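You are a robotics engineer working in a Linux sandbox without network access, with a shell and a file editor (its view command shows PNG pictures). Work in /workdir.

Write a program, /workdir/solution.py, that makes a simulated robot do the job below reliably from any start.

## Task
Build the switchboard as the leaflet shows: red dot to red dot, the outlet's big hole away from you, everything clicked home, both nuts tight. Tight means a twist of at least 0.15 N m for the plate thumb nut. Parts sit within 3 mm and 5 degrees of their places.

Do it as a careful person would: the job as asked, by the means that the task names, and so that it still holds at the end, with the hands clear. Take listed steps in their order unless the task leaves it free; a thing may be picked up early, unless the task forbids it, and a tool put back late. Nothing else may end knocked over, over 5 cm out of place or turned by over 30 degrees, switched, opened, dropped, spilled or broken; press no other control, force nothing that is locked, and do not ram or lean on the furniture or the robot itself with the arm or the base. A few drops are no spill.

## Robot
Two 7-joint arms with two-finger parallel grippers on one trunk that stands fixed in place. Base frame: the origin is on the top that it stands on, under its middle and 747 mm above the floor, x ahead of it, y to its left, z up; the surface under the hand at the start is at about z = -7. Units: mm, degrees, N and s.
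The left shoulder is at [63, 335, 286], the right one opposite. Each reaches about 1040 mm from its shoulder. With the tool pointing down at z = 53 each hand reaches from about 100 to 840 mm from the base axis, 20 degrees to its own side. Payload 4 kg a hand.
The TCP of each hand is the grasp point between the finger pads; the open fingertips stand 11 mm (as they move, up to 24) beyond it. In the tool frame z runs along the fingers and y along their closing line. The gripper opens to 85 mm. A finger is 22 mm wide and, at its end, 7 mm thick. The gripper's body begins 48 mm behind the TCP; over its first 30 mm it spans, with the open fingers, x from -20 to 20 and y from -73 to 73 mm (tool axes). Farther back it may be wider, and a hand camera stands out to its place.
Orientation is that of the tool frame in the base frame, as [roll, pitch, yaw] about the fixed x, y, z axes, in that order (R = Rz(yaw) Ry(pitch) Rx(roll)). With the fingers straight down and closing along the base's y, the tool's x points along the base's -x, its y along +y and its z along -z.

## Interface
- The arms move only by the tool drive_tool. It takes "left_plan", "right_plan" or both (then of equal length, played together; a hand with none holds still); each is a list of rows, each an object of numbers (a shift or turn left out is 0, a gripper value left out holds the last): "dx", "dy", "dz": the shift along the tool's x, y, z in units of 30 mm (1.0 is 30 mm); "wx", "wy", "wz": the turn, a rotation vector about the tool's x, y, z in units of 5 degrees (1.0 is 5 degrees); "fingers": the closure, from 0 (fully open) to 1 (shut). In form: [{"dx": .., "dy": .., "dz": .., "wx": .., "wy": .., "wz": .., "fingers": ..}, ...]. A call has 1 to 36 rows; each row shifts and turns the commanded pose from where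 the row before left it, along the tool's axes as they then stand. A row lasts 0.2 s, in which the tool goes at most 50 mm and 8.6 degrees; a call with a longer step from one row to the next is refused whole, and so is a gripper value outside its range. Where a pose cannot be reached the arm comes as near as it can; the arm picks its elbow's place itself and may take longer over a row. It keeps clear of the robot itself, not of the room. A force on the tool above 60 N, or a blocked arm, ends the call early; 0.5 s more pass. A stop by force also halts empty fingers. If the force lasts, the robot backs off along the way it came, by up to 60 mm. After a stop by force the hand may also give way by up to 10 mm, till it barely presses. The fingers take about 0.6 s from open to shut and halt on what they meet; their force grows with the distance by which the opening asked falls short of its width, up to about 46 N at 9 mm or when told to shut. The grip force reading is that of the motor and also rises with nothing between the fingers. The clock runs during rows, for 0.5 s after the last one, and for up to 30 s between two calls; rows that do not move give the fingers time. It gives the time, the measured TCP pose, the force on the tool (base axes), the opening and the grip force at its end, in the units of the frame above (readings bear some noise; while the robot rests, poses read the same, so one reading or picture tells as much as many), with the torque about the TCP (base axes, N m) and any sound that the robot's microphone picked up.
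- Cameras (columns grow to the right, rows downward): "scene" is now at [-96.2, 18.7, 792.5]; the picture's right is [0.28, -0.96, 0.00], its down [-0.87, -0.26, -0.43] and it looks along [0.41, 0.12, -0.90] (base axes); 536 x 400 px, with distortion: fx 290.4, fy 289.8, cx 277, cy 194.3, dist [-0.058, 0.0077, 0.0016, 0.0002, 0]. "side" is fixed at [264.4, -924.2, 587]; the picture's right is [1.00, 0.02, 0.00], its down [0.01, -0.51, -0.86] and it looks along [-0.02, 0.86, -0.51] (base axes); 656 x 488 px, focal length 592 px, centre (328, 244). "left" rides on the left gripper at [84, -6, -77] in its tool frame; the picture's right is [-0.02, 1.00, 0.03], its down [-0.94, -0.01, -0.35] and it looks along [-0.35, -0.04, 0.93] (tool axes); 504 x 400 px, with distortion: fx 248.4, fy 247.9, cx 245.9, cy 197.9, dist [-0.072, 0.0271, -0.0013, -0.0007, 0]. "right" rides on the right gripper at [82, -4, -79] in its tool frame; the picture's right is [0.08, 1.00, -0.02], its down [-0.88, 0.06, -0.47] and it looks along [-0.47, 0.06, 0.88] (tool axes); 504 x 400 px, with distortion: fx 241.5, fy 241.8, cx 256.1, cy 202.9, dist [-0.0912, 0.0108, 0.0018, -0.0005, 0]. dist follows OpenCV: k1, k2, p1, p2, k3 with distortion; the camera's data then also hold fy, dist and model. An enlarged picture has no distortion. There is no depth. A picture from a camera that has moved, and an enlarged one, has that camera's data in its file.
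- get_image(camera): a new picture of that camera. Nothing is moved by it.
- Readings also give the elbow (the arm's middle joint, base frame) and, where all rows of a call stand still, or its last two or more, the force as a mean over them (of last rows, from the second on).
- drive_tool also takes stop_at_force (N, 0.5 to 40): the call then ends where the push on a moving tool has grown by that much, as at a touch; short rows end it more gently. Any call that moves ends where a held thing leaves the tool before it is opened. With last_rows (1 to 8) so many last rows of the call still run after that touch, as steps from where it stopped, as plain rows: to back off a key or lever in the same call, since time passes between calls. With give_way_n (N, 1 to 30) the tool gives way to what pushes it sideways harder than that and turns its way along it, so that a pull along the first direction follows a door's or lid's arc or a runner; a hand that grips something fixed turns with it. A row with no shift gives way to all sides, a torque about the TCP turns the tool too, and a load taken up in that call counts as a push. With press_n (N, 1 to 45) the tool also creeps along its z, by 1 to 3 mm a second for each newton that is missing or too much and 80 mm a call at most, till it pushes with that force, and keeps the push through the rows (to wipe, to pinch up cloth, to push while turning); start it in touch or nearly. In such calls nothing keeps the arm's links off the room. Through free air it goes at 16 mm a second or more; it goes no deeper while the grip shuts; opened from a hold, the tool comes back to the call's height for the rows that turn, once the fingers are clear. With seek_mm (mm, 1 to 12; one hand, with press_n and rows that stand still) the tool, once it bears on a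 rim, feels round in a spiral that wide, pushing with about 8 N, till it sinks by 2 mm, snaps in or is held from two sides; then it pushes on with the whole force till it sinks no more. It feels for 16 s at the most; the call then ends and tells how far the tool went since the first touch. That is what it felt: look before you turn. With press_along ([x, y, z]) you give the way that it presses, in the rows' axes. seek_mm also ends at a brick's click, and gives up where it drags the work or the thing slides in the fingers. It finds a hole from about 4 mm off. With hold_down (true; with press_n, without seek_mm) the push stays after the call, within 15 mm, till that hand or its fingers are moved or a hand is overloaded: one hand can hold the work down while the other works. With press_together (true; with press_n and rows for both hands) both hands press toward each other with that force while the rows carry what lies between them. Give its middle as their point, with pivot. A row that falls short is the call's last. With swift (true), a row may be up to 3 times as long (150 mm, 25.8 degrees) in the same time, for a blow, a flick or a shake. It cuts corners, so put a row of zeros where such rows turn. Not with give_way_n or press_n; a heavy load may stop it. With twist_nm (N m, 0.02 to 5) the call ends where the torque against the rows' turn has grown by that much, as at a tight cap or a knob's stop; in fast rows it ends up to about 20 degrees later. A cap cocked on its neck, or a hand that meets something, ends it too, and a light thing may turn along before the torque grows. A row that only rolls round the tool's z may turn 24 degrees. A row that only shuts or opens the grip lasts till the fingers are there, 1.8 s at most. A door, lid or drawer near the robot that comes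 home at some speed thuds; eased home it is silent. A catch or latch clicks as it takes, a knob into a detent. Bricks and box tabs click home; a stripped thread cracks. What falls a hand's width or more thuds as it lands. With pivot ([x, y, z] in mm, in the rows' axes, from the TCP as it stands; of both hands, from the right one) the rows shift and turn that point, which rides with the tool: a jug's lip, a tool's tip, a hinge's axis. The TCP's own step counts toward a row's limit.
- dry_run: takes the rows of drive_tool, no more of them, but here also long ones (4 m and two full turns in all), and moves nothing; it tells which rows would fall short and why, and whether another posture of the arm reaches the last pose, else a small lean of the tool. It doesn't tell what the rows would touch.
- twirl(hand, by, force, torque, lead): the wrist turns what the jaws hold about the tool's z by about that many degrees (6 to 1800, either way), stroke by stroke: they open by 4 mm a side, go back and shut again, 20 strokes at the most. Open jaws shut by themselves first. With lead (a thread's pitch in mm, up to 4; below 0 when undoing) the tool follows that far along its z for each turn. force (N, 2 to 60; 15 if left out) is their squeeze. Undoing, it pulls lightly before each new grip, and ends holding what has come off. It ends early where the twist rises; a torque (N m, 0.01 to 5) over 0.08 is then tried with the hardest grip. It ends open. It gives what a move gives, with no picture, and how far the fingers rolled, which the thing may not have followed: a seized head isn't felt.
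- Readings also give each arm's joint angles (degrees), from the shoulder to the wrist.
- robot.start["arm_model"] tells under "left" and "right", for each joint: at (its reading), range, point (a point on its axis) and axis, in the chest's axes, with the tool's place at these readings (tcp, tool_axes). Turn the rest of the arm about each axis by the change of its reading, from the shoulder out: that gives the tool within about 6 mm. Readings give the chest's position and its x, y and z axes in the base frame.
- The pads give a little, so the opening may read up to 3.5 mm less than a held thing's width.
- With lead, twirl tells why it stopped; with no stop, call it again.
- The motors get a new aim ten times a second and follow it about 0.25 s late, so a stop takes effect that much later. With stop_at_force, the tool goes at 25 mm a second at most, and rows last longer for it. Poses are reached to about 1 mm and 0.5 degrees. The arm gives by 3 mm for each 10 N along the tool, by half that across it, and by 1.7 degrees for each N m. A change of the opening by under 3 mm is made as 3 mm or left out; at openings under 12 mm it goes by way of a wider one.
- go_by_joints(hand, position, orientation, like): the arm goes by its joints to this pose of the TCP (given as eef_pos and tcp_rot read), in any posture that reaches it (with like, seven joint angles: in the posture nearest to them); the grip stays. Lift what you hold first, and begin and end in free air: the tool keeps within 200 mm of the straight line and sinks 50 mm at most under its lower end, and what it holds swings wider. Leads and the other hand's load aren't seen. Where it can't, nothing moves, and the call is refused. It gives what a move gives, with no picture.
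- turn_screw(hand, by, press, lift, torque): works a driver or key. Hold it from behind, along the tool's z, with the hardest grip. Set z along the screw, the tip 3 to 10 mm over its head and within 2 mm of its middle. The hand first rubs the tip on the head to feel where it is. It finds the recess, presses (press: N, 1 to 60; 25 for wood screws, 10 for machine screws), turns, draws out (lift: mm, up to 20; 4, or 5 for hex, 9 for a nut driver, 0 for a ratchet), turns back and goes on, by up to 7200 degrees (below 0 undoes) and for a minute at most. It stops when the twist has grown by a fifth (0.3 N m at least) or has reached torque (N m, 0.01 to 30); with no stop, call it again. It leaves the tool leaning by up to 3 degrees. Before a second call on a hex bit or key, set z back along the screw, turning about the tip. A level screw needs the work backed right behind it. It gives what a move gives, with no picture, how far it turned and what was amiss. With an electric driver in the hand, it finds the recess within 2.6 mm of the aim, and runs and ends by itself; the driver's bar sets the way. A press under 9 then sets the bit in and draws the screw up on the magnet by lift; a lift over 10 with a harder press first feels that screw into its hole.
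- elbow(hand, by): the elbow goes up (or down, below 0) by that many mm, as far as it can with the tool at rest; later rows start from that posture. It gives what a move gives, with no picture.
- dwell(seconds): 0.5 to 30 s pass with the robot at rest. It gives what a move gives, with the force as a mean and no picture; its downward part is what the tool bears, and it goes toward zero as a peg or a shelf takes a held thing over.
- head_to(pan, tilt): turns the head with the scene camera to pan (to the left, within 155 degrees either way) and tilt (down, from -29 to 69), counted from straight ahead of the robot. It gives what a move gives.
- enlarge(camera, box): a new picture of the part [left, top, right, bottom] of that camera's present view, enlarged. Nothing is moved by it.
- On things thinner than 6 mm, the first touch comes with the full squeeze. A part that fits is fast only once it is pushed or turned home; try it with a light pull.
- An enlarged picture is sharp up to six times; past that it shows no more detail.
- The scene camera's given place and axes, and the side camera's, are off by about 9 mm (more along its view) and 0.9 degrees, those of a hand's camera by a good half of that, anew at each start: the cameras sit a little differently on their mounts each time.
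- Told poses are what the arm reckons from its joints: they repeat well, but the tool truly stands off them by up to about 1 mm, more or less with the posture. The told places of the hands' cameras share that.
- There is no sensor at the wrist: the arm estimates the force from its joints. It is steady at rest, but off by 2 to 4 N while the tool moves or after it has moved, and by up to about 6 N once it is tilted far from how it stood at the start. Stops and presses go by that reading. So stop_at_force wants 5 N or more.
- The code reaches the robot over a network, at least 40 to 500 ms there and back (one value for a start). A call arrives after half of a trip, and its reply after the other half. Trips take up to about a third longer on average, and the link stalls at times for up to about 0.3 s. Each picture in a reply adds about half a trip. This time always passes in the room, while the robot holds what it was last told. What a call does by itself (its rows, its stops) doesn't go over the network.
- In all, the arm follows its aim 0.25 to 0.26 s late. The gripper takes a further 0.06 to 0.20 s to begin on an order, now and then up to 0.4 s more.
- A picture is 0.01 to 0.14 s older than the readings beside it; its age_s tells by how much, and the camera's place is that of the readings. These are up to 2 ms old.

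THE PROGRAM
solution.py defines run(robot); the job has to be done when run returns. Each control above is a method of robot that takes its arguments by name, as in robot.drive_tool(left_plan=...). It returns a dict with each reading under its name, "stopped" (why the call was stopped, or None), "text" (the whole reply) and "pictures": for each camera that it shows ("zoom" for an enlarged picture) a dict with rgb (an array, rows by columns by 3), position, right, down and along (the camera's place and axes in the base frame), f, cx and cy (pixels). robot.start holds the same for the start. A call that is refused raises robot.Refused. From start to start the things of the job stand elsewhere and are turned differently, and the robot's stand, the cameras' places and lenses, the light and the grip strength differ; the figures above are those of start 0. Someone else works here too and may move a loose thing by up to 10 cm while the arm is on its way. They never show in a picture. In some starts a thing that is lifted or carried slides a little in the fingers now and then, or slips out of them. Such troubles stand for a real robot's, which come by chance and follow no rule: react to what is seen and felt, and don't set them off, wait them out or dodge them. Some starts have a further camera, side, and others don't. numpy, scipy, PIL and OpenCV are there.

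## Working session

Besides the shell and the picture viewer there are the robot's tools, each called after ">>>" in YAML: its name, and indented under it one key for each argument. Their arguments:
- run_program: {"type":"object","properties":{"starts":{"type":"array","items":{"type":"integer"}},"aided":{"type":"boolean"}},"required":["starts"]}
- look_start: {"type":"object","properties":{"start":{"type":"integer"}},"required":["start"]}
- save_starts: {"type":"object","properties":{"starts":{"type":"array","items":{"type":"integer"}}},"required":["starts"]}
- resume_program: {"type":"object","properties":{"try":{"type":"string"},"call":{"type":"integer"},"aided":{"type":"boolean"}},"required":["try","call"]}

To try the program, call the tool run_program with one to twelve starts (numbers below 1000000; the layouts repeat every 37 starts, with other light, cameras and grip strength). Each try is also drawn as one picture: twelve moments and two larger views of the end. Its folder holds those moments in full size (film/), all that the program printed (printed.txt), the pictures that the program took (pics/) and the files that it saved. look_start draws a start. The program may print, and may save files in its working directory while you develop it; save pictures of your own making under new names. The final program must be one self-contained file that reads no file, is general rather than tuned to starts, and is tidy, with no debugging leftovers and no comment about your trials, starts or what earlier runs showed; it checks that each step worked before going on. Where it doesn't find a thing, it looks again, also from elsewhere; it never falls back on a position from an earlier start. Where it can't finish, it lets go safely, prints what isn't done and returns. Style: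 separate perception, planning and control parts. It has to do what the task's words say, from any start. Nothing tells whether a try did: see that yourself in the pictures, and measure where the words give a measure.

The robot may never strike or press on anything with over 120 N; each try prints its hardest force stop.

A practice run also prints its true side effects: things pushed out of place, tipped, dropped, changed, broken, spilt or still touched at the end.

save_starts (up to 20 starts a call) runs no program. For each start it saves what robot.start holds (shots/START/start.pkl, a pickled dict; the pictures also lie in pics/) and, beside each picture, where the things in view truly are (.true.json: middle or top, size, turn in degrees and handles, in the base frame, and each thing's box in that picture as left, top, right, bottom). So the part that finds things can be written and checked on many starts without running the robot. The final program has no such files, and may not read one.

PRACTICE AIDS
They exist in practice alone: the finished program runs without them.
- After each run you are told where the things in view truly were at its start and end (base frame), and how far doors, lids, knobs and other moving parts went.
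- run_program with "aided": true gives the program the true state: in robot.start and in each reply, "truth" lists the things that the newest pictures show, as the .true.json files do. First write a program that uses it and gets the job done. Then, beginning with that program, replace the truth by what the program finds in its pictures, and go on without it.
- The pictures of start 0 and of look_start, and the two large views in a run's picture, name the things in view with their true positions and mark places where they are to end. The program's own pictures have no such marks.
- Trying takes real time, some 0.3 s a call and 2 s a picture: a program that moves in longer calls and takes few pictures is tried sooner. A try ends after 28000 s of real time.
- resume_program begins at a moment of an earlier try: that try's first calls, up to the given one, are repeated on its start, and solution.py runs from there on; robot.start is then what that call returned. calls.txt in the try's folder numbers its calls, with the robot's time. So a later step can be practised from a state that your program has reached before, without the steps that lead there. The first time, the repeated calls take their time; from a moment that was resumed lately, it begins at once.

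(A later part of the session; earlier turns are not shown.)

```bash
cd /workdir && cat src/a_head.py src/b_solid.py
```

```text
"""Builds the modular switchboard with two arms.

Layout of this file: geometry helpers, the shapes of the parts, perception,
planning, control, and last the job itself. Units are mm, degrees and N.
"""
import functools
import itertools

import cv2
import numpy as np
from scipy import ndimage
from scipy.optimize import least_squares
from scipy.spatial import ConvexHull
from scipy.spatial.transform import Rotation

HANDS = ("left", "right")
UP = np.array([0.0, 0.0, 1.0])


class Trouble(Exception):
    """A step didn't work."""


class Dropped(Trouble):
    """What a hand held is gone."""


# =============================================================================
# Geometry helpers. A pose is a 4 x 4 matrix.
# =============================================================================

def shift(x=0.0, y=0.0, z=0.0):
    pose = np.eye(4)
    pose[:3, 3] = x, y, z
    return pose


def turn(x=0.0, y=0.0, z=0.0):
    """Pose of a rotation vector."""
    pose = np.eye(4)
    pose[:3, :3] = cv2.Rodrigues(np.radians([x, y, z], dtype=float))[0]
    return pose


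def turn_of(pose):
    """Rotation vector of a pose."""
    return Rotation.from_matrix(pose[..., :3, :3]).as_rotvec(degrees=True)


def inverse(pose):
    return np.linalg.inv(pose)


def apply(pose, points):
    return np.asarray(points, float) @ pose[:3, :3].T + pose[:3, 3]


def norm(vectors):
    return np.linalg.norm(vectors, axis=-1)


def unit(vectors):
    return vectors / np.maximum(norm(vectors), 1e-9)[..., None]


def wrap(angle, period=360.0):
    return (angle + period / 2) % period - period / 2


def heading(vector):
    return np.degrees(np.arctan2(vector[1], vector[0]))


def angle_between(a, b):
    return np.degrees(np.arccos(np.clip(np.sum(unit(a) * unit(b), axis=-1), -1, 1)))


def gap(a, b):
    """Distance and angle between two poses."""
    return norm(a[:3, 3] - b[:3, 3]), norm(turn_of(inverse(a) @ b))


def blend(a, b, share):
    """The pose that share of the way from a to b."""
    pose = a @ turn(*(turn_of(inverse(a) @ b) * share))
    pose[:3, 3] = a[:3, 3] + (b[:3, 3] - a[:3, 3]) * share
    return pose


def subdivide(poses, step, angle):
    """A path through the poses in steps no longer than given."""
    path = [poses[0]]
    for before, after in zip(poses, poses[1:]):
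        count = int(np.ceil(max(np.divide(gap(before, after), (step, angle))) - 1e-6))
        path += [blend(before, after, k / count) for k in range(1, count + 1)]
    return path


def pointing_down(point, azimuth, lean=0.0):
    """Tool pose with the camera's side toward azimuth; a lean above 0 raises that side."""
    return shift(*point) @ turn(z=azimuth) @ turn(x=180) @ turn(y=lean)


# =============================================================================
# Shapes
# =============================================================================

class Solid:
    """A convex piece of one colour. Edges are rounded by `fillet`; `creases` are sharp edges."""

    def __init__(self, corners, colour, fillet=0.0, creases=()):
        self.corners = np.asarray(corners, float)
        self.colour, self.fillet, self.creases = colour, fillet, list(creases)
        self.core = self.corners - fillet * np.sign(self.corners - self.corners.mean(axis=0))

    def planes(self):
        return np.unique(ConvexHull(self.corners).equations.round(5), axis=0)

    def hit(self, eye, rays):
        """Distance along each ray to the solid (inf for a miss) and the face's normal."""
        slope = rays @ self.planes[:, :3].T
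        reach = -(self.planes[:, :3] @ eye + self.planes[:, 3]) / np.where(slope == 0, 1e-12, slope)
        entry = np.where(slope < 0, reach, -np.inf)
        near, far = entry.max(axis=1), np.where(slope >= 0, reach, np.inf).min(axis=1)
        return np.where((near < far) & (near > 0), near, np.inf), self.planes[entry.argmax(axis=1), :3]

    def scaled(self, scale):
        return Solid(self.corners * scale, self.colour, self.fillet * scale, self.creases)


def block(x, y, z, colour, fillet=0.0, sharp=False):
    """A box; each extent is a (low, high) pair or a width about zero."""
    spans = [(-s / 2, s / 2) if np.isscalar(s) else s for s in (x, y, z)]
    creases = [(1, 3), (5, 7), (1, 5), (3, 7)] if sharp else ()
    return Solid(list(itertools.product(*spans)), colour, fillet, creases)


def turned(profile, colour, x=0.0, y=0.0):
    """A round piece from its (diameter, height) pairs."""
    angles = np.linspace(0, 2 * np.pi, 24, endpoint=False)
    return Solid([(x + d / 2 * np.cos(a), y + d / 2 * np.sin(a), z) for d, z in profile for a in angles], colour)


def spot(diameter, x, y, z, colour):
    return turned([(diameter, z - 0.05), (diameter, z + 0.05)], colour, x, y)


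def tip_reach(width):
    """How far the fingertips stand beyond the TCP at this opening."""
    return np.sqrt(56.0 ** 2 - (width / 2 - 6.5) ** 2) - 31.9


@functools.cache
def finger_shape(width):
    """The two fingers in the tool frame."""
    tip, half = tip_reach(width), width / 2
    return [block(depth, sorted((side * (half + inner), side * (half + outer))), (tip - back, tip - front), "dark")
            for side in (-1, 1)
            for depth, inner, outer, front, back in ((24, 0, 8, -1, 39), (18, 6, 15, 5, 40), (42, 0, 32, 35, 60))]


def trunk_shape():
    """The robot's fixed parts: the head's post and the arms' columns."""
    solids = [turned([(110, -12), (102, 8), (102, 48)], "robot"), block(76, 66, (48, 92), "robot"),
              block((-120, 56), 64, (92, 114), "robot")]
    for z in range(110, 780, 60):
        solids.append(block((2 - z / 4 - 12, 2 - z / 4 + 46), 42, (z, z + 60), "robot"))
    for y in (-330, 330):
        solids.append(block((4, 116), (y - 56, y + 56), (-12, 2), "robot"))
        solids += [turned([(96, z), (96, z + 55)], "robot", 60, y) for z in range(0, 220, 55)]
        solids += [turned([(130, z), (130, z + 60)], "robot", 60, y) for z in (220, 280)]
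    return solids


def frame_shape(outer, window, z, colour):
    """Four bars round a window; both are given as (length, width)."""
    solids = []
    for side in (-0.5, 0.5):
        solids.append(block(sorted((side * window[0], side * outer[0])), outer[1], z, colour, sharp=True))
        solids.append(block(window[0], sorted((side * window[1], side * outer[1])), z, colour, sharp=True))
    return solids


TRUNK = trunk_shape()
PITCH, STUD_X = 23.71, 169.4
SHEET, HEAD, BOX_HEIGHT, BOARD_HEIGHT = 8.06, 14.1, 34.3, 12.1


class Kind:
    """A sort of part. Its z points up when it is fitted, and its origin lies on its seat.

    grip: the block by which it is held. entry: how far it sinks into its place.
    turns: the turns about z at which it may be fitted, or None where it is round.
    """

    def __init__(self, name, scale, solids, grip, entry, turns):
        self.name, self.entry, self.turns = name, entry * scale, turns
        self.solids = [solid.scaled(scale) for solid in solids]
        self.corners = np.vstack([solid.corners for solid in self.solids])
        self.middle = (self.corners.min(axis=0) + self.corners.max(axis=0)) / 2
        self.size = np.ptp(self.corners, axis=0)
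        self.grip_middle = grip.corners.mean(axis=0) * scale
        self.grip_size = np.ptp(grip.corners, axis=0) * scale
        self.long = self.size[0] > 200


def make_kinds(scale):
    """The kit's parts at a given scale."""
    kinds = {}

    def add(name, solids, grip, entry, turns):
        kinds[name] = Kind(name, scale, solids, grip, entry, turns)

    def module(name, units, face, turns):
        head = block(units * PITCH - 0.6, 40.3, (0, HEAD), "white", 0.8)
        add(name, [block(units * PITCH - 4.5, 34.1, (-16.1, 0), "dark", 0.8), head, *face], head, 16.1, turns)

    def rocker(colour):
        return Solid([(x, y, HEAD + z) for x in (-8.75, 8.75)
                      for y, z in ((-16.2, 0), (16.2, 0), (16.2, 4.5), (-16.2, 1))], colour)

    module("fuse", 1, [block(18.7, 34.9, (HEAD, 19.15), "dark"), block(5, 22, (19, 19.2), "pocket")], (0, 180))
    module("indicator", 1, [block(15, 26, (HEAD, 17.2), "red", 0.8)], (0, 180))
    module("outlet", 2, [spot(7, 0, 9.1, HEAD, "dark"), *(spot(5.2, x, -7, HEAD, "dark") for x in (-9.6, 9.6))], (0,))
    module("switch", 1, [rocker("white")], (0,))
    module("bell push", 1, [rocker("blue")], (0,))
    module("regulator", 2, [turned([(6, HEAD), (6, 22.6), (4, 24.6)], "steel")], (0, 180))

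    holes = [spot(7.4, x, 0, SHEET, "hole") for x in (-STUD_X, STUD_X)]
    bars = [block((k * PITCH - 1.7, k * PITCH + 1.7), 35, (0, SHEET), "grey", sharp=True)
            for k in (-5, -4, -2, -1, 0, 1, 2, 3, 4)]
    grid = frame_shape((369, 56.4), (281.2, 35), (0, SHEET), "grey") + bars
    add("grid", [*grid, *holes, spot(8.8, -153.4, 0, SHEET, "red")], block(369, 56.4, (0, SHEET), ""), 23.5, (0,))
    plate = frame_shape((369, 60.5), (285, 41.9), (0, SHEET), "wood")
    add("plate", plate + holes, block(369, 60.5, (0, SHEET), ""), 15.5, (0, 180))

    head = block(15.2, 31, (0, 10), "green", 1.2)
    carrier = [block(12, 28.2, (-12.1, 0), "green", 0.6), head]
    add("carrier", carrier, head, 5.1, (0, 180))
    cap = turned([(27, 0), (26, 12.5), (24, 16.1)], "dark")
    add("cap", [cap, spot(8, 0, 0, 0, "hole")], block(26.7, 26.7, (0, 16), ""), 10.5, None)
    nut = [turned([(17, 0), (17, 4)], "steel"), turned([(19.5, 4), (21.8, 5), (21.8, 15), (20, 16.1)], "steel"),
           spot(6.4, 0, 0, 0, "hole"), spot(6.4, 0, 0, 16.1, "hole")]
    add("nut", nut, block(21.5, 21.5, (4, 16), ""), 7.4, None)

    floor = -BOX_HEIGHT
    board = block(413.2, 124.9, (floor - BOARD_HEIGHT, floor), "wood", sharp=True)
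    box = [board, block(294.6, 47, (floor, floor + 2), "cream"),
           *frame_shape((369, 60.5), (294.6, 47), (floor, 0), "cream"),
           *(turned([(5.8, 0), (5.8, 22), (4, 23.5)], "brass", x) for x in (-STUD_X, STUD_X))]
    add("box", box, board, 0, (0,))
    return kinds
```

```bash
cd /workdir && cat src/c_view.py src/d_calib.py
```

```text
# =============================================================================
# Perception
# =============================================================================

def fill_hull(image, pixels, value):
    corners = np.rint(np.clip(pixels, -9999, 9999) * 16).astype(np.int32)
    cv2.fillConvexPoly(image, cv2.convexHull(corners), value, shift=4)


class View:
    """One picture with its camera."""

    def __init__(self, picture, correction=None, palette=None):
        self.rgb, self.palette = picture["rgb"], palette
        self.told = shift(*picture["position"])
        axes = np.array([picture["right"], picture["down"], picture["along"]]).T
        self.told[:3, :3] = Rotation.from_matrix(axes).as_matrix()
        self.pose = self.told if correction is None else self.told @ correction
        self.focal = np.array([picture["f"], picture.get("fy", picture["f"])], float)
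        self.centre = np.array([picture["cx"], picture["cy"]], float) - 0.5
        self.dist = picture.get("dist")
        self.size = np.array(self.rgb.shape[1::-1])
        self.clear = np.ones(self.rgb.shape[:2], bool)
        self.others = []

    @property
    def eye(self):
        return self.pose[:3, 3]

    def colours(self):
        return Colours(self)

    def depth(self, points):
        return (np.asarray(points, float) - self.eye) @ self.pose[:3, 2]

    def project(self, points):
        local = (np.asarray(points, float) - self.eye) @ self.pose[:3, :3]
        flat = local[..., :2] / np.maximum(local[..., 2:], 1.0)
        if self.dist is not None:
            r2 = np.minimum(np.sum(flat ** 2, axis=-1, keepdims=True), 2.5)
            flat = flat * (1 + self.dist[0] * r2 + self.dist[1] * r2 ** 2)
        return flat * self.focal + self.centre

    def rays(self, pixels):
        flat = (np.asarray(pixels, float) - self.centre) / self.focal
        return unit(np.concatenate([flat, np.ones_like(flat[..., :1])], -1) @ self.pose[:3, :3].T)

    def on_level(self, pixels, z):
        """The points at height z that these pixels show."""
        rays = self.rays(pixels)
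        return self.eye + rays * ((z - self.eye[2]) / np.minimum(rays[..., 2:], -1e-3))

    def cover(self, pose, solids):
        """Marks what these solids hide as not to be looked at."""
        covered = np.zeros(self.clear.shape, np.uint8)
        for solid in solids:
            corners = apply(pose, solid.corners)
            if self.depth(corners).min() > 5:
                fill_hull(covered, self.project(corners), 1)
        self.clear &= covered == 0

    def shows(self, pixels, border=0.0):
        """Which pixels lie in the picture and aren't covered by the robot."""
        inside = np.all((pixels >= border) & (pixels <= self.size - 1 - border), axis=-1)
        return inside & self.pick(self.clear, pixels)

    def pick(self, image, pixels):
        index = np.clip(np.rint(pixels), 0, self.size - 1).astype(int)
        return image[index[..., 1], index[..., 0]]

    @staticmethod
    def sample(image, pixels):
        """Interpolates an image at a 2-D array of pixels."""
        pixels = np.clip(pixels, -9999, 9999).astype(np.float32)
        return cv2.remap(image, pixels[..., 0], pixels[..., 1], cv2.INTER_LINEAR,
                         borderMode=cv2.BORDER_REPLICATE)


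def level_grid(pose, x_range, y_range, step):
    """Points of a pose's x-y plane, as an array of rows along x by columns along y."""
    x, y = np.meshgrid(np.arange(*x_range, step), np.arange(*y_range, step), indexing="ij")
    return apply(pose, np.stack([x, y, np.zeros_like(x)], -1))


def tint(rgb):
    """Brightness, blueness and greenness of a picture, all logarithmic."""
    return cv2.transform(np.log(rgb.astype(np.float32) + 4), np.array([[1 / 3] * 3, [-1, 0, 1], [-0.5, 1, -0.5]]))


def ramp(values, zero, one):
    return np.clip((values - zero) / (one - zero), 0, 1)


class Palette:
    """How a camera shows the table top and plain grey, which it sees on the arms' columns."""

    def __init__(self, views):
        def tints(points):
            return np.vstack([view.pick(tint(cv2.blur(view.rgb, (3, 3))), pixels[view.shows(pixels, 2)])
                              for view in views for pixels in [view.project(points)]])

        columns = list(itertools.product((45, 60, 75), (-345, -330, -315, 315, 330, 345), range(50, 200, 10)))
        self.grey = np.median(tints(columns), axis=0) * np.float32([0, 1, 1])
        top = tints(level_grid(np.eye(4), (0, 450), (-450, 450), 8).reshape(-1, 3)) - self.grey
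        self.table = np.median(top[top[:, 1] > np.percentile(top[:, 1], 70) / 2], axis=0)


class Colours:
    """What the pixels of a view look like; `table` and `wood` are shares from 0 to 1."""

    def __init__(self, view):
        smooth = cv2.GaussianBlur(view.rgb.astype(np.float32), (0, 0), 1.0)
        self.opponent = cv2.transform(smooth, np.array([[1 / 3] * 3, [-1.2, 0, 1.2], [-0.6, 1.2, -0.6]]))
        level, self.blue, self.green = cv2.split(tint(smooth) - view.palette.grey)
        usual_level, table_blue, table_green = view.palette.table
        hue = ramp(self.blue, 0.4 * table_blue, 0.65 * table_blue) * ramp(np.abs(self.green - table_green), 0.14, 0.08)
        sure = (hue > 0.99) & view.clear
        self.light = level - (np.median(level[sure]) if sure.sum() > 2000 else usual_level)
        self.table = hue * ramp(self.light, -1.5, -1.1) * ramp(self.blue, table_blue + 0.3, table_blue + 0.15)
        self.wood = ramp(self.blue, -0.15, -0.3) * ramp(np.abs(self.green + 0.03), 0.3, 0.2)


def match_patch(image, patch, near, reach):
    """Sub-pixel corner (row, column) of a patch in an image, and how well it matches."""
    low = np.maximum(np.rint(near).astype(int) - reach, 0)
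    window = image[low[0]:low[0] + patch.shape[0] + 2 * reach, low[1]:low[1] + patch.shape[1] + 2 * reach]
    if np.any(np.array(window.shape) < np.array(patch.shape) + 2):
        return near, 0.0
    score = cv2.matchTemplate(window, patch, cv2.TM_CCOEFF_NORMED)
    row, col = np.add(np.unravel_index(score[1:-1, 1:-1].argmax(), score[1:-1, 1:-1].shape), 1)
    offset = [peak_offset(*score[row - 1:row + 2, col]), peak_offset(*score[row, col - 1:col + 2])]
    return low + [row, col] + offset, score[row, col]


def peak_offset(before, peak, after):
    return np.clip(0.5 * (before - after) / np.minimum(before - 2 * peak + after, -1e-9), -0.5, 0.5)


def track_lettering(views, correction, label):
    """Pixels of the same bits of the label's lettering in each view (NaN where not seen)."""
    step, side = 0.25, 48
    grid = level_grid(label, (-85, 85), (-55, 55), step)
    inks = []
    for view in views:
        view.pose = view.told @ correction
        pixels = view.project(grid)
        plan = view.sample(view.rgb.astype(np.float32).mean(axis=2), pixels)
        ink = cv2.morphologyEx(plan, cv2.MORPH_BLACKHAT, np.ones((13, 13), np.uint8))
        ink -= cv2.morphologyEx(ink, cv2.MORPH_OPEN, np.ones((45, 1), np.uint8))
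        inks.append(cv2.GaussianBlur(ink * view.shows(pixels, 3), (0, 0), 1.2))
    inked = cv2.boxFilter(inks[0], -1, (side, 8 * side))[len(grid) // 2]
    start = np.array([len(grid) // 2 - 4 * side, np.argmax(inked[side:-side]) + side // 2])
    strip = inks[0][start[0]:start[0] + 8 * side, start[1]:start[1] + side]
    tracks = np.full((len(views), 8, 2), np.nan)
    for i, (view, ink) in enumerate(zip(views, inks)):
        found, _ = match_patch(ink, strip, start, 80)
        for k in range(8):
            corner, score = match_patch(ink, strip[k * side:(k + 1) * side], found + [k * side, 0], 10)
            if score > 0.8:
                middle = grid[0, 0] + label[:3, :2] @ (corner + (side - 1) / 2) * step
                tracks[i, k] = view.project(middle)
    return tracks


def calibrate_camera(views, label):
    """The hand camera's true pose within its told one, from several views of the label.

    Returns that correction, the label's height and the remaining error in mm.
    """
    def correction_of(values):
        return shift(*values[:3]) @ turn(*values[3:6])

    def misfit(values):
        for view in views:
            view.pose = view.told @ correction_of(values)
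        points = np.array([view.on_level(track, values[6]) for view, track in zip(views, tracks)])
        seen = np.isfinite(points[..., :1])
        middle = np.nansum(points, axis=0) / np.maximum(seen.sum(axis=0), 1)
        return np.append(np.nan_to_num(points - middle)[..., :2], values[:6] * [.1, .1, .1, 1, 1, 1])

    values = np.append(np.zeros(6), label[2, 3])
    for _ in range(2):
        tracks = track_lettering(views, correction_of(values), shift(z=values[6] - label[2, 3]) @ label)
        values = least_squares(misfit, values, loss="soft_l1", f_scale=0.5).x
    seen = np.isfinite(tracks[..., 0])
    errors = norm(misfit(values)[:-6].reshape(len(views), -1, 2))[seen]
    enough = np.sum(seen.sum(axis=1) >= 3) >= 6
    return correction_of(values), values[6], np.percentile(errors, 90) if enough else np.inf
```

```bash
cd /workdir && cat src/e_fit.py src/f_survey.py
```

```text
def first_hits(view, scene, pixels):
    """Colour, distance and face normal of what a scene of (pose, solids) shows at these pixels."""
    rays = view.rays(pixels)
    colour = np.full(len(rays), "table", dtype="U8")
    distance, normal = np.full(len(rays), np.inf), np.zeros_like(rays)
    for pose, solids in scene:
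        eye, local = apply(inverse(pose), view.eye), rays @ pose[:3, :3]
        for solid in solids:
            reach, face = solid.hit(eye, local)
            nearer = reach < distance
            colour[nearer], distance[nearer] = solid.colour, reach[nearer]
            normal[nearer] = face[nearer] @ pose[:3, :3].T
    return colour, distance, normal


class Outline:
    """Points along the edges that a shape shows in a view, and where the picture has them."""

    SPACING = 7.0

    def __init__(self, view, pose, solids):
        self.view = view
        rows = []
        for index, solid in enumerate(solids):
            world = apply(pose, solid.core)
            pixels, depths = view.project(world), view.depth(world)
            if depths.min() < 5:
                continue
            hull = cv2.convexHull(pixels.astype(np.float32), returnPoints=False)[:, 0]
            edges = {tuple(sorted(pair)) for pair in zip(hull, np.roll(hull, 1))} | set(solid.creases)
            for a, b in edges:
                count = min(int(norm(pixels[b] - pixels[a]) / self.SPACING + 0.75), 400)
                share = (np.arange(count) + 0.5) / max(count, 1)
                share = share * depths[a] / (share * depths[a] + (1 - share) * depths[b])
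                normal = unit((pixels[b] - pixels[a])[::-1] * [1, -1])
                normal *= 1 if normal @ (pixels[a] - pixels.mean(axis=0)) >= 0 else -1
                points = solid.core[a] + share[:, None] * (solid.core[b] - solid.core[a])
                rows.append(np.column_stack([points, np.tile([*normal, solid.fillet, index, a, b], (count, 1)), share]))
        self.rows = np.vstack(rows) if rows else np.zeros((0, 10))
        self.keep(view.shows(self.pixels(pose), 4))
        self.keep(self._visible(pose, solids))
        self.found = self.pixels(pose)
        self.weight = np.zeros(len(self.rows))

    def keep(self, which):
        self.rows = self.rows[which]

    def pixel_size(self, pose, scale=1.0):
        return self.view.depth(apply(pose, self.rows[:, :3] * scale)) / self.view.focal[0]

    def pixels(self, pose, scale=1.0):
        rounding = self.rows[:, 5] * scale / self.pixel_size(pose, scale)
        return self.view.project(apply(pose, self.rows[:, :3] * scale)) + self.rows[:, 3:5] * rounding[:, None]

    def _visible(self, pose, solids):
        """Edges that nothing hides and that part two colours or two differently lit faces."""
        scene = [(pose, solids)] + self.view.others
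        pixels, normals = self.pixels(pose), self.rows[:, 3:5]
        beyond = 1.5 + 0.45 * self.rows[:, 5:6] / self.pixel_size(pose)[:, None]
        colour, distance, face = (np.split(values, 2) for values in first_hits(
            self.view, scene, np.vstack([pixels - 1.5 * normals, pixels + beyond * normals])))
        own = norm(apply(pose, self.rows[:, :3]) - self.view.eye)
        own_colour = np.array([solid.colour for solid in solids])[self.rows[:, 6].astype(int)]
        sharp = np.array([bool(solid.creases) for solid in solids])[self.rows[:, 6].astype(int)]
        unhidden = (colour[0] == own_colour) & (np.maximum(*distance) > own - 2.5)
        return unhidden & ((colour[0] != colour[1]) | (sharp & (np.sum(face[0] * face[1], axis=1) < 0.5)))

    def search(self, pose, reach):
        """Looks across each edge, up to reach mm away, for the strongest step in colour."""
        if not len(self.rows):
            return
        pixels, normals = self.pixels(pose), self.rows[:, 3:5]
        span = int(max(reach / np.median(self.pixel_size(pose)), 3.0)) + 2
        offsets = np.arange(-span, span + 1.0)
        across = pixels[:, None] + normals[:, None] * offsets[:, None]
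        along = (normals[:, ::-1] * [1, -1])[:, None]
        profile = np.mean([self.view.sample(self.view.colours.opponent, across + k * along) for k in (-3, -1, 1, 3)], axis=0)
        step = norm(profile[:, 2:] - profile[:, :-2])
        contrast = step / np.sqrt(profile[:, 1:-1, 0] + 20)
        peak = (step[:, 1:-1] >= step[:, :-2]) & (step[:, 1:-1] >= step[:, 2:])
        merit = peak * np.minimum(contrast[:, 1:-1], 1.5) * (1 - 0.6 * (offsets[2:-2] / span) ** 2)
        rows, best = np.arange(len(step)), merit.argmax(axis=1) + 1
        fine = peak_offset(step[rows, best - 1], step[rows, best], step[rows, best + 1])
        self.found = pixels + normals * (offsets[best + 1] + fine)[:, None]
        self.weight = np.clip((merit.max(axis=1) - 0.2) / 0.6, 0, 1)

    def errors(self, pose, scale=1.0):
        """Distance in mm of each edge point from where it was found."""
        return np.sum((self.pixels(pose, scale) - self.found) * self.rows[:, 3:5], axis=1) * self.pixel_size(pose, scale)


class Fit:
    """A pose fitted to pictures; `support` is the share of the edges that they confirm."""

    def __init__(self, views, solids, pose, slack, reaches=(3.0, 1.5, 0.8), frame=None, scale_slack=0.0):
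        """slack: how far (mm, degrees) the pose may shift along and turn about the axes of frame."""
        frame = shift(*pose[:3, 3]) if frame is None else frame
        within = inverse(frame) @ pose
        slack = np.append(slack, scale_slack)
        free = np.flatnonzero(slack)
        values = np.zeros(7)

        def pose_of(v):
            return frame @ shift(*v[:3]) @ turn(*v[3:6]) @ within

        def errors(v):
            return np.concatenate([o.errors(pose_of(v), (1 + v[6]) / drawn) for o in outlines])

        for reach in reaches:
            drawn = 1 + values[6]
            shape = [solid.scaled(drawn) for solid in solids] if values[6] else solids
            outlines = [Outline(view, pose_of(values), shape) for view in views]
            for outline in outlines:
                outline.search(pose_of(values), reach)
            weight = np.concatenate([outline.weight for outline in outlines])
            size = np.concatenate([outline.pixel_size(pose_of(values)) for outline in outlines])
            start, error = values.copy(), errors(values)
            jacobian = np.column_stack([(errors(values + 1e-3 * np.eye(7)[i]) - error) / 1e-3 for i in free])
            for tolerance in np.geomspace(reach / 2, reach / 5, 8):
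                left = error + jacobian @ (values - start)[free]
                trust = weight / (1 + (left / np.maximum(tolerance, 0.7 * size)) ** 2) ** 2 / (0.5 + 2 * size) ** 2
                normal = jacobian.T @ (jacobian * trust[:, None]) + np.diag(slack[free] ** -2.0)
                values[free] -= np.linalg.solve(normal, jacobian.T @ (trust * left) + values[free] / slack[free] ** 2)
        self.pose, self.scale = pose_of(values), 1 + values[6]
        self.outlines = outlines
        confirmed = (np.abs(errors(values)) < 0.25 + 1.2 * size) & (weight > 0.15)
        self.count = int(confirmed.sum())
        self.support = self.count / max(len(confirmed), 20)


class Plan:
    """The table as seen from above, put together from several views."""

    CELL = 2.0
    CORNER = np.array([-300.0, -1150.0])
    SHAPE = (680, 1150)

    def __init__(self, views, level):
        self.views, self.level = views, level

    @classmethod
    def cells(cls, points):
        """Row and column of points."""
        return (np.asarray(points)[..., :2] - cls.CORNER) / cls.CELL

    @classmethod
    def points(cls, z=0.0):
        return level_grid(shift(*cls.CORNER, z), *((0, count * cls.CELL) for count in cls.SHAPE), cls.CELL)

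    @classmethod
    def footprint(cls, points):
        mask = np.zeros(cls.SHAPE, np.uint8)
        fill_hull(mask, cls.cells(points)[:, ::-1], 1)
        return mask

    @classmethod
    def disc(cls, radius):
        return cv2.getStructuringElement(cv2.MORPH_ELLIPSE, (2 * round(radius / cls.CELL) + 1,) * 2)

    def shares(self, height):
        """Shares of table and of wood at a height above the table, trusting steep views most."""
        points = self.points(self.level + height)
        total = np.zeros((*self.SHAPE, 3), np.float32)
        for view in self.views:
            pixels, clear = view.project(points), view.clear.astype(np.float32)
            layers = np.dstack([view.colours.table * clear, view.colours.wood * clear, clear])
            weight = view.shows(pixels, 1) * unit(view.eye - points)[..., 2] ** 8
            total += view.sample(layers, pixels) * weight[..., None]
        unseen = total[..., 2] < 0.02
        return np.where(unseen, 0, total[..., :2].transpose(2, 0, 1) / (total[..., 2] + 1e-9)), unseen

    def bare(self):
        """Where any view shows the bare table."""
        points = self.points(self.level)
        seen = np.zeros(self.SHAPE, np.uint8)
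        for view in self.views:
            pixels = view.project(points)
            table = cv2.erode((view.colours.table > 0.7).astype(np.uint8), np.ones((2, 2), np.uint8))
            seen |= view.pick(table, pixels) & view.shows(pixels, 1) & (unit(view.eye - points)[..., 2] > 0.45)
        return cv2.morphologyEx(seen, cv2.MORPH_OPEN, self.disc(4))
```

```bash
cd /workdir && cat src/k_kin.py src/p_arm.py; cat dev/rec.py dev/data.py dev/tab.py
```

```text
class ArmModel:
    """Kinematics of one arm, from the model that the robot tells."""

    SWIVELS = np.array([0.0, 15, -15, 30, -30, 45, -45])

    def __init__(self, model, chest):
        self.low, self.high = np.array(model["range"], float).T
        self.points, self.axes = np.zeros((7, 3)), np.zeros((7, 3))
        frame = chest.copy()
        for i, (point, axis) in enumerate(zip(np.array(model["point"]), np.array(model["axis"]))):
            self.points[i], self.axes[i] = apply(frame, point), unit(frame[:3, :3] @ axis)
            frame = frame @ shift(*point) @ turn(*(-axis * model["at"][i])) @ shift(*-point)
        tool = shift(*model["tcp"])
        tool[:3, :3] = Rotation.from_matrix(np.array(model["tool_axes"]).T).as_matrix()
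        self.tool = frame @ tool
        self.shoulder = np.array([*self.points[0, :2], self.points[1, 2]])
        self.upper, self.fore = np.diff(self.points[[1, 3, 5], 2])
        self.hand = self.tool[2, 3] - self.points[5, 2]
        self.signs = np.sign(self.axes.sum(axis=1))

    def forward(self, joints):
        """Tool poses, joint points and joint axes for rows of joint angles."""
        joints = np.atleast_2d(joints)
        frame = np.tile(np.eye(4), (len(joints), 1, 1))
        step = frame.copy()
        points, axes = [], []
        for point, axis, angle in zip(self.points, self.axes, joints.T):
            points.append(frame[:, :3, :3] @ point + frame[:, :3, 3])
            axes.append(frame[:, :3, :3] @ axis)
            step[:, :3, :3] = Rotation.from_rotvec(np.outer(angle, axis), degrees=True).as_matrix()
            step[:, :3, 3] = point - step[:, :3, :3] @ point
            frame = frame @ step
        return frame @ self.tool, np.stack(points, 1), np.stack(axes, 1)

    def refine(self, joints, poses, rounds=4):
        """Joint angles near the given ones that reach the poses, and whether they do."""
        joints = np.array(np.atleast_2d(joints), float)
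        lever = 300.0
        for k in range(rounds + 1):
            tool, points, axes = self.forward(joints)
            error = np.hstack([poses[..., :3, 3] - tool[:, :3, 3],
                               lever * np.radians(turn_of(poses @ inverse(tool)))])
            if k == rounds:
                return joints, norm(error) < 1.0
            jacobian = np.concatenate([np.cross(axes, tool[:, None, :3, 3] - points), lever * axes], 2)
            normal = jacobian.transpose(0, 2, 1) @ jacobian + 50.0 * np.eye(6)
            joints += np.degrees(jacobian @ np.linalg.solve(normal, error[..., None]))[..., 0]

    def margin(self, joints):
        """Degrees left to the nearest joint stop or to the stretched arm."""
        room = np.minimum(joints - self.low, self.high - joints)
        room[..., 3] = np.minimum(room[..., 3] * 2, (joints[..., 3] - 12) / 2)
        return room.min(axis=-1)

    def in_reach(self, pose):
        """Quick test of the wrist's distance from the shoulder."""
        span = norm(pose[:3, 3] - self.hand * pose[:3, 2] - self.shoulder)
        return 230 < span < self.upper + self.fore - 6

    def postures(self, pose, least_margin=2.0):
        """Elbow-up postures that reach a tool pose, the roomiest first."""
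        if not self.in_reach(pose):
            return np.zeros((0, 7))
        reach = pose[:3, 3] - self.hand * pose[:3, 2] - self.shoulder
        span, along = norm(reach), unit(reach)
        foot = (self.upper ** 2 - self.fore ** 2 + span ** 2) / (2 * span)
        above = unit(UP - along * along[2])
        swivel = np.radians(self.SWIVELS)[:, None]
        out = above * np.cos(swivel) + np.cross(along, above) * np.sin(swivel)
        elbow = foot * along + np.sqrt(max(self.upper ** 2 - foot ** 2, 1.0)) * out
        upper, fore = unit(elbow), unit(reach - elbow)
        hinge = unit(np.cross(upper, fore))
        upper_frame = np.stack([np.cross(hinge, upper), hinge, upper], 2)
        fore_frame = np.stack([np.cross(hinge, fore), hinge, fore], 2)
        wrist = fore_frame.transpose(0, 2, 1) @ pose[:3, :3] @ self.tool[:3, :3].T
        joints = np.column_stack([self._zyz(upper_frame), angle_between(upper, fore), self._zyz(wrist)])
        flipped = joints * [1, 1, 1, 1, 1, -1, 1] + [0, 0, 0, 0, 180, 0, 180]
        joints, reached = self.refine(np.vstack([joints, flipped]) * self.signs, pose)
        joints = wrap(joints)
        joints = joints[reached & (self.margin(joints) >= least_margin)]
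        return joints[np.argsort(self.strain(joints))]

    def strain(self, joints):
        """How awkward postures are: near a stop, or with twisted links."""
        return (3 * np.maximum(0, 20 - self.margin(joints))
                + 0.15 * np.abs(joints[..., 2]) + 0.1 * np.abs(joints[..., 4]))

    def follow(self, joints, poses, least_margin=1.0):
        """The postures along a path of tool poses, or None where it can't be followed."""
        path = []
        for pose in poses:
            (joints,), (reached,) = self.refine(joints, pose, 3)
            if not reached or self.margin(joints) < least_margin:
                return None
            path.append(joints)

    @staticmethod
    def _zyz(frames):
        return np.degrees(np.column_stack([np.arctan2(frames[:, 1, 2], frames[:, 0, 2]),
                                           np.arccos(np.clip(frames[:, 2, 2], -1, 1)),
                                           np.arctan2(frames[:, 2, 1], -frames[:, 2, 0])]))


# =============================================================================
# Control
# =============================================================================

class Link:
    """The robot and its latest readings."""

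    def __init__(self, robot):
        self.robot, self.reading = robot, dict(robot.start)

    def call(self, control, **arguments):
        try:
            reply = getattr(self.robot, control)(**arguments)
        except self.robot.Refused as refusal:
            raise Trouble(f"{control} was refused: {refusal}") from None
        self.reading.update(reply)
        return reply


def rows_between(poses):
    """The rows of drive_tool that lead through these poses."""
    rows = []
    for before, after in zip(poses, poses[1:]):
        step = inverse(before) @ after
        values = np.append(step[:3, 3] / 30, turn_of(step) / 5)
        rows.append(dict(zip(("dx", "dy", "dz", "wx", "wy", "wz"), values.tolist())))
    return rows


class Arm:
    """One arm with its gripper and camera. `aim` is the pose that it was last told."""

    MOST_ROWS = 36

    def __init__(self, link, name):
        self.link, self.name = link, name
        self.side = 1 if name == "left" else -1
        self.model = ArmModel(link.reading["arm_model"][name], shift(*link.reading["chest position"]))
        self.lens = View(link.call("get_image", camera=name)["pictures"][name])
        self.lens.pose = inverse(self.pose) @ self.lens.told
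        self.correction = np.eye(4)
        self.palette = None
        self.aim = self.pose
        self.load = None

    def read(self, what):
        return np.array(self.link.reading[f"{self.name}_{what}"], float)

    @property
    def pose(self):
        pose = shift(*self.read("eef_pos"))
        pose[:3, :3] = Rotation.from_euler("xyz", self.read("tcp_rot"), degrees=True).as_matrix()
        return pose

    @property
    def joints(self):
        return self.read("joint angles")

    @property
    def width(self):
        return float(self.read("width"))

    def photograph(self, point=None, span=None):
        """An undistorted view: all that the camera sees, or span mm about a point."""
        size = self.lens.size
        middle = half = size / 2
        if point is not None:
            local = apply(self.lens.pose @ inverse(self.pose @ self.lens.pose @ self.correction), point)
            half = half * np.clip(span * self.lens.focal[0] / self.lens.depth(local) / size[1], 1 / 6, 1)
            middle = np.clip(self.lens.project(local), half, size - half)
        box = np.rint([*(middle - half), *(middle + half)]).astype(int).tolist()
        picture = self.link.call("enlarge", camera=self.name, box=box)["pictures"]["zoom"]
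        view = View(picture, self.correction, self.palette)
        view.cover(self.pose, finger_shape(round(self.width)))
        return view

    def drive(self, rows, **options):
        reply = self.link.call("drive_tool", **{f"{self.name}_plan": rows}, **options)
        if self.load and self.width < self.load.width - 5:
            self.aim = self.pose
            raise Dropped(f"the {self.load.part.kind.name} slipped from the {self.name} hand")
        return reply

    def can_follow(self, poses):
        picks = np.unique(np.linspace(0, len(poses) - 1, self.MOST_ROWS).round().astype(int))
        try:
            reply = self.link.call("dry_run", **{f"{self.name}_plan": rows_between([self.aim, *np.array(poses)[picks]])})
        except Trouble:
            return False
        return f"{self.name} hand would fall short" not in reply

    def move(self, *poses, step=40.0):
        """Goes through the poses in free air, at most step mm in a row."""
        path = subdivide([self.aim, *poses], step, 8.0)
        rows = rows_between(path + path[-1:])
        for first in range(0, len(rows), self.MOST_ROWS):
            reply = self.drive(rows[first:first + self.MOST_ROWS])
            if reply["stopped"]:
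                self.aim = self.pose
                raise Trouble(f"the {self.name} arm stopped: {reply['stopped']}")
        self.arrive(path[-1])

    def arrive(self, goal):
        distance, angle = gap(self.pose, goal)
        self.aim = goal if distance < 2 and angle < 1.5 else self.pose
        if distance > 5 or angle > 3:
            raise Trouble(f"the {self.name} hand ended {distance:.0f} mm and {angle:.0f} degrees short")

    def feel(self, goal, step=2.0, force=5.0):
        """Goes toward a pose till it meets something, and tells whether it did."""
        start = self.aim
        step = max(step, gap(start, goal)[0] / (self.MOST_ROWS - 2))
        path = subdivide([start, goal], step, 2.0)
        reply = self.drive(rows_between(path + path[-1:]), stop_at_force=force)
        if not reply["stopped"]:
            self.arrive(goal)
            return False
        way = goal[:3, 3] - start[:3, 3]
        self.aim = blend(start, goal, way @ (self.pose[:3, 3] - start[:3, 3]) / (way @ way))
        return True

    def press(self, force, rows=6, **options):
        """Presses straight down, and tells whether something snapped."""
        along = (-UP @ self.aim[:3, :3]).tolist()
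        reply = self.drive([{"dx": 0.0}] * rows, press_n=force, press_along=along, **options)
        self.aim = self.pose
        return "snap" in str(reply.get("heard"))

    def set_fingers(self, width):
        self.drive([{"fingers": float(np.clip(1 - width / 85, 0, 1))}, {"dx": 0.0}])

    def take_posture(self, pose, joints):
        """Goes to a pose by the joints."""
        angles = Rotation.from_matrix(pose[:3, :3]).as_euler("xyz", degrees=True)
        self.link.call("go_by_joints", hand=self.name, position=pose[:3, 3].tolist(),
                       orientation=angles.tolist(), like=joints.tolist())
        self.arrive(pose)


# ---- development only: log and record views
import sys as _sys, pickle as _pickle, time as _time, builtins as _b
_out=open('out.txt','w',buffering=1); np.set_printoptions(suppress=True,precision=1,linewidth=200)
_LINK=[None];_VIEWS=open('views.pkl','wb');_N=[0]
def log(*a):
    t=_LINK[0].reading['time'] if _LINK[0] else 0
    _b.print(f'[{t:.0f} c{_N[0]}]',*a,file=_out)
_call=Link.call
def _c(self,control,**k):
    _LINK[0]=self;_N[0]+=1
    r=_call(self,control,**k);self.last=r
    return r
Link.call=_c
_photo=Arm.photograph
def _p(self,*a,**k):
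    v=_photo(self,*a,**k);v.id=_N[0];r=self.link.last
    cv2.imwrite(f'v{v.id:04d}.png',v.rgb[...,::-1],[cv2.IMWRITE_PNG_COMPRESSION,1])
    f=_sys._getframe(1);tag=[]
    while f and len(tag)<4: tag.append(f.f_code.co_name);f=f.f_back
    _pickle.dump(dict(id=v.id,arm=self.name,tag=tag,pic={k:x for k,x in r['pictures']['zoom'].items() if k!='rgb'},tool=self.pose,width=self.width,correction=self.correction,args=a,truth=r.get('truth'),time=self.link.reading['time']),_VIEWS);_VIEWS.flush()
    return v
Arm.photograph=_p
import sys,pickle,time; sys.path.insert(0,'/workdir/tmp'); sys.path.insert(0,'/workdir/dev')
from lib import *
np.set_printoptions(precision=2,suppress=True,linewidth=200)
def load(run):
    L={}
    for l in pickle.load(open(f'/workdir/runs/{run}/log.pkl','rb')):
        if l['name']:
            l['pic']['rgb']=cv2.imread(f"/workdir/runs/{run}/my_{l['name']}.png")[...,::-1].copy(); L[l['name']]=l
    return L
def draw(o,pose,scale=1.0):
    im=o.view.rgb[...,::-1].copy()
    for p,f,w in zip(o.pixels(pose,scale),o.found,o.weight):
        cv2.circle(im,tuple(np.rint(p*16).astype(int)),16,(0,255,0) if norm(p-f)<1.5 and w>0.15 else (0,0,255),-1,cv2.LINE_AA,4)
    return im
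def sheet(ims,cols,out='/workdir/tmp/m.png',scale=1.0):
    h=max(i.shape[0] for i in ims);w=max(i.shape[1] for i in ims)
    M=np.zeros((h*((len(ims)+cols-1)//cols),w*cols,3),np.uint8)
    for k,i in enumerate(ims): M[k//cols*h:k//cols*h+i.shape[0],k%cols*w:k%cols*w+i.shape[1]]=i
    cv2.imwrite(out,cv2.resize(M,None,fx=scale,fy=scale,interpolation=cv2.INTER_AREA))
def measure(views,build,dims,pose,reaches=(3,2,1.5,1,0.8,0.6),scale=1.0,view_sigma=0.3):
    """multi view fit of pose, dims and small per-view camera shifts"""
    names=list(dims);d0=np.array([dims[n] for n in names],float)
    x=np.concatenate([np.zeros(6),d0,np.zeros(3*len(views))]);base=[v.pose.copy() for v in views];n=len(names)
    def unpack(x):
        for i,v in enumerate(views): v.pose=shift(*x[6+n+3*i:9+n+3*i])@base[i]
        return pose@shift(*x[:3])@turn(*x[3:6]),[s.scaled(scale) for s in build(**dict(zip(names,x[6:6+n])))]
    for reach in reaches:
        P,S=unpack(x);O=[Outline(v,P,S) for v in views]
        for o in O:o.search(P,reach)
        def res(x):
            P,S=unpack(x);out=[];off=np.cumsum([0]+[len(s.core) for s in S]);C=np.vstack([s.core for s in S])
            for o in O:
                i,a,b=o.rows[:,6:9].astype(int).T;t=o.rows[:,9:]
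                o.rows[:,:3]=C[off[i]+a]*(1-t)+C[off[i]+b]*t
                e=o.errors(P);c=reach/4
                out.append(np.sqrt(o.weight)*e/np.sqrt(1+(e/c)**2))
            return np.concatenate(out+[(x[6:6+n]-d0)*0.05,x[6+n:]*0.3/view_sigma])
        x=least_squares(res,x,max_nfev=12).x;res(x)
    P,S=unpack(x)
    return P,dict(zip(names,x[6:6+n].round(2).tolist())),O,x[6+n:].reshape(-1,3)
def views(run,pick=lambda r:True):
    out=[];f=open(f'/workdir/runs/{run}/views.pkl','rb')
    while True:
        try: r=pickle.load(f)
        except EOFError: break
        if not pick(r): continue
        r['pic']['rgb']=cv2.imread(f"/workdir/runs/{run}/v{r['id']:04d}.png")[...,::-1].copy()
        v=View(r['pic'],r['correction']);v.cover(r['tool'],finger_shape(round(r['width'])));v.rec=r;v.id=r['id'];out.append(v)
    return out
def with_palette(V,n=10):
    for h in HANDS:
        W=[v for v in V if v.rec['arm']==h];p=Palette(W[:n])
        for v in W: v.palette=p
    for v in V: v.cover(np.eye(4),TRUNK)
    return V
import json,glob,pickle,sys
import numpy as np
from PIL import Image, ImageDraw
def truth(s):
    T={}
    for f in glob.glob(f'shots/{s}/pics/*.true.json'):
        for t in json.load(open(f))['things']:
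            T[(t['name'],tuple(t['centre']))]=t
    return list(T.values())
if __name__=='__main__':
    im=Image.new('RGB',(1500,900),'white');d=ImageDraw.Draw(im)
    for s in range(20):
        T=truth(s)
        g=[t for t in T if t['name']=='module grid'][0];p=[t for t in T if t['name']=='face plate'][0]
        print(s,len(T),'side' if glob.glob(f'shots/{s}/pics/*side.png') else '-','grid',g['centre'],g['size'],g['yaw'],g['tilt'],g['foot_top_z'],'plate',p['centre'],p['yaw'],p['tilt'],p['foot_top_z'])
        print('    ',' '.join(f"{t['name'][:6]}:{t['tilt']}" for t in T if t not in (g,p)), set(k for t in T for k in t)-{'name','centre','size','yaw','tilt','foot_top_z','box'}, T[4]['foot_top_z'][0])
        for t in T:
            x,y=750-t['centre'][1],750-t['centre'][0]
            c={'module grid':'gray','face plate':'brown','fuse carrier':'green','regulator cap':'black','plate thumb nut':'orange','outlet module':'blue','fan regulator module':'blue'}.get(t['name'],'red')
            d.ellipse([x-4,y-4,x+4,y+4],fill=c); d.text((x+5,y-5),str(s),fill='black')
    for k in range(-700,800,100):
        d.line([750-k,0,750-k,900],fill=(200,200,200)); d.text((750-k,5),str(k),fill='black')
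        d.line([0,750-k,1500,750-k],fill=(200,200,200)); d.text((5,750-k),str(k),fill='black')
    for y in (330,-330): d.ellipse([750-y-46,750-60-46,750-y+46,750-60+46],outline='black')
    im.save('tmp/m.png')
```

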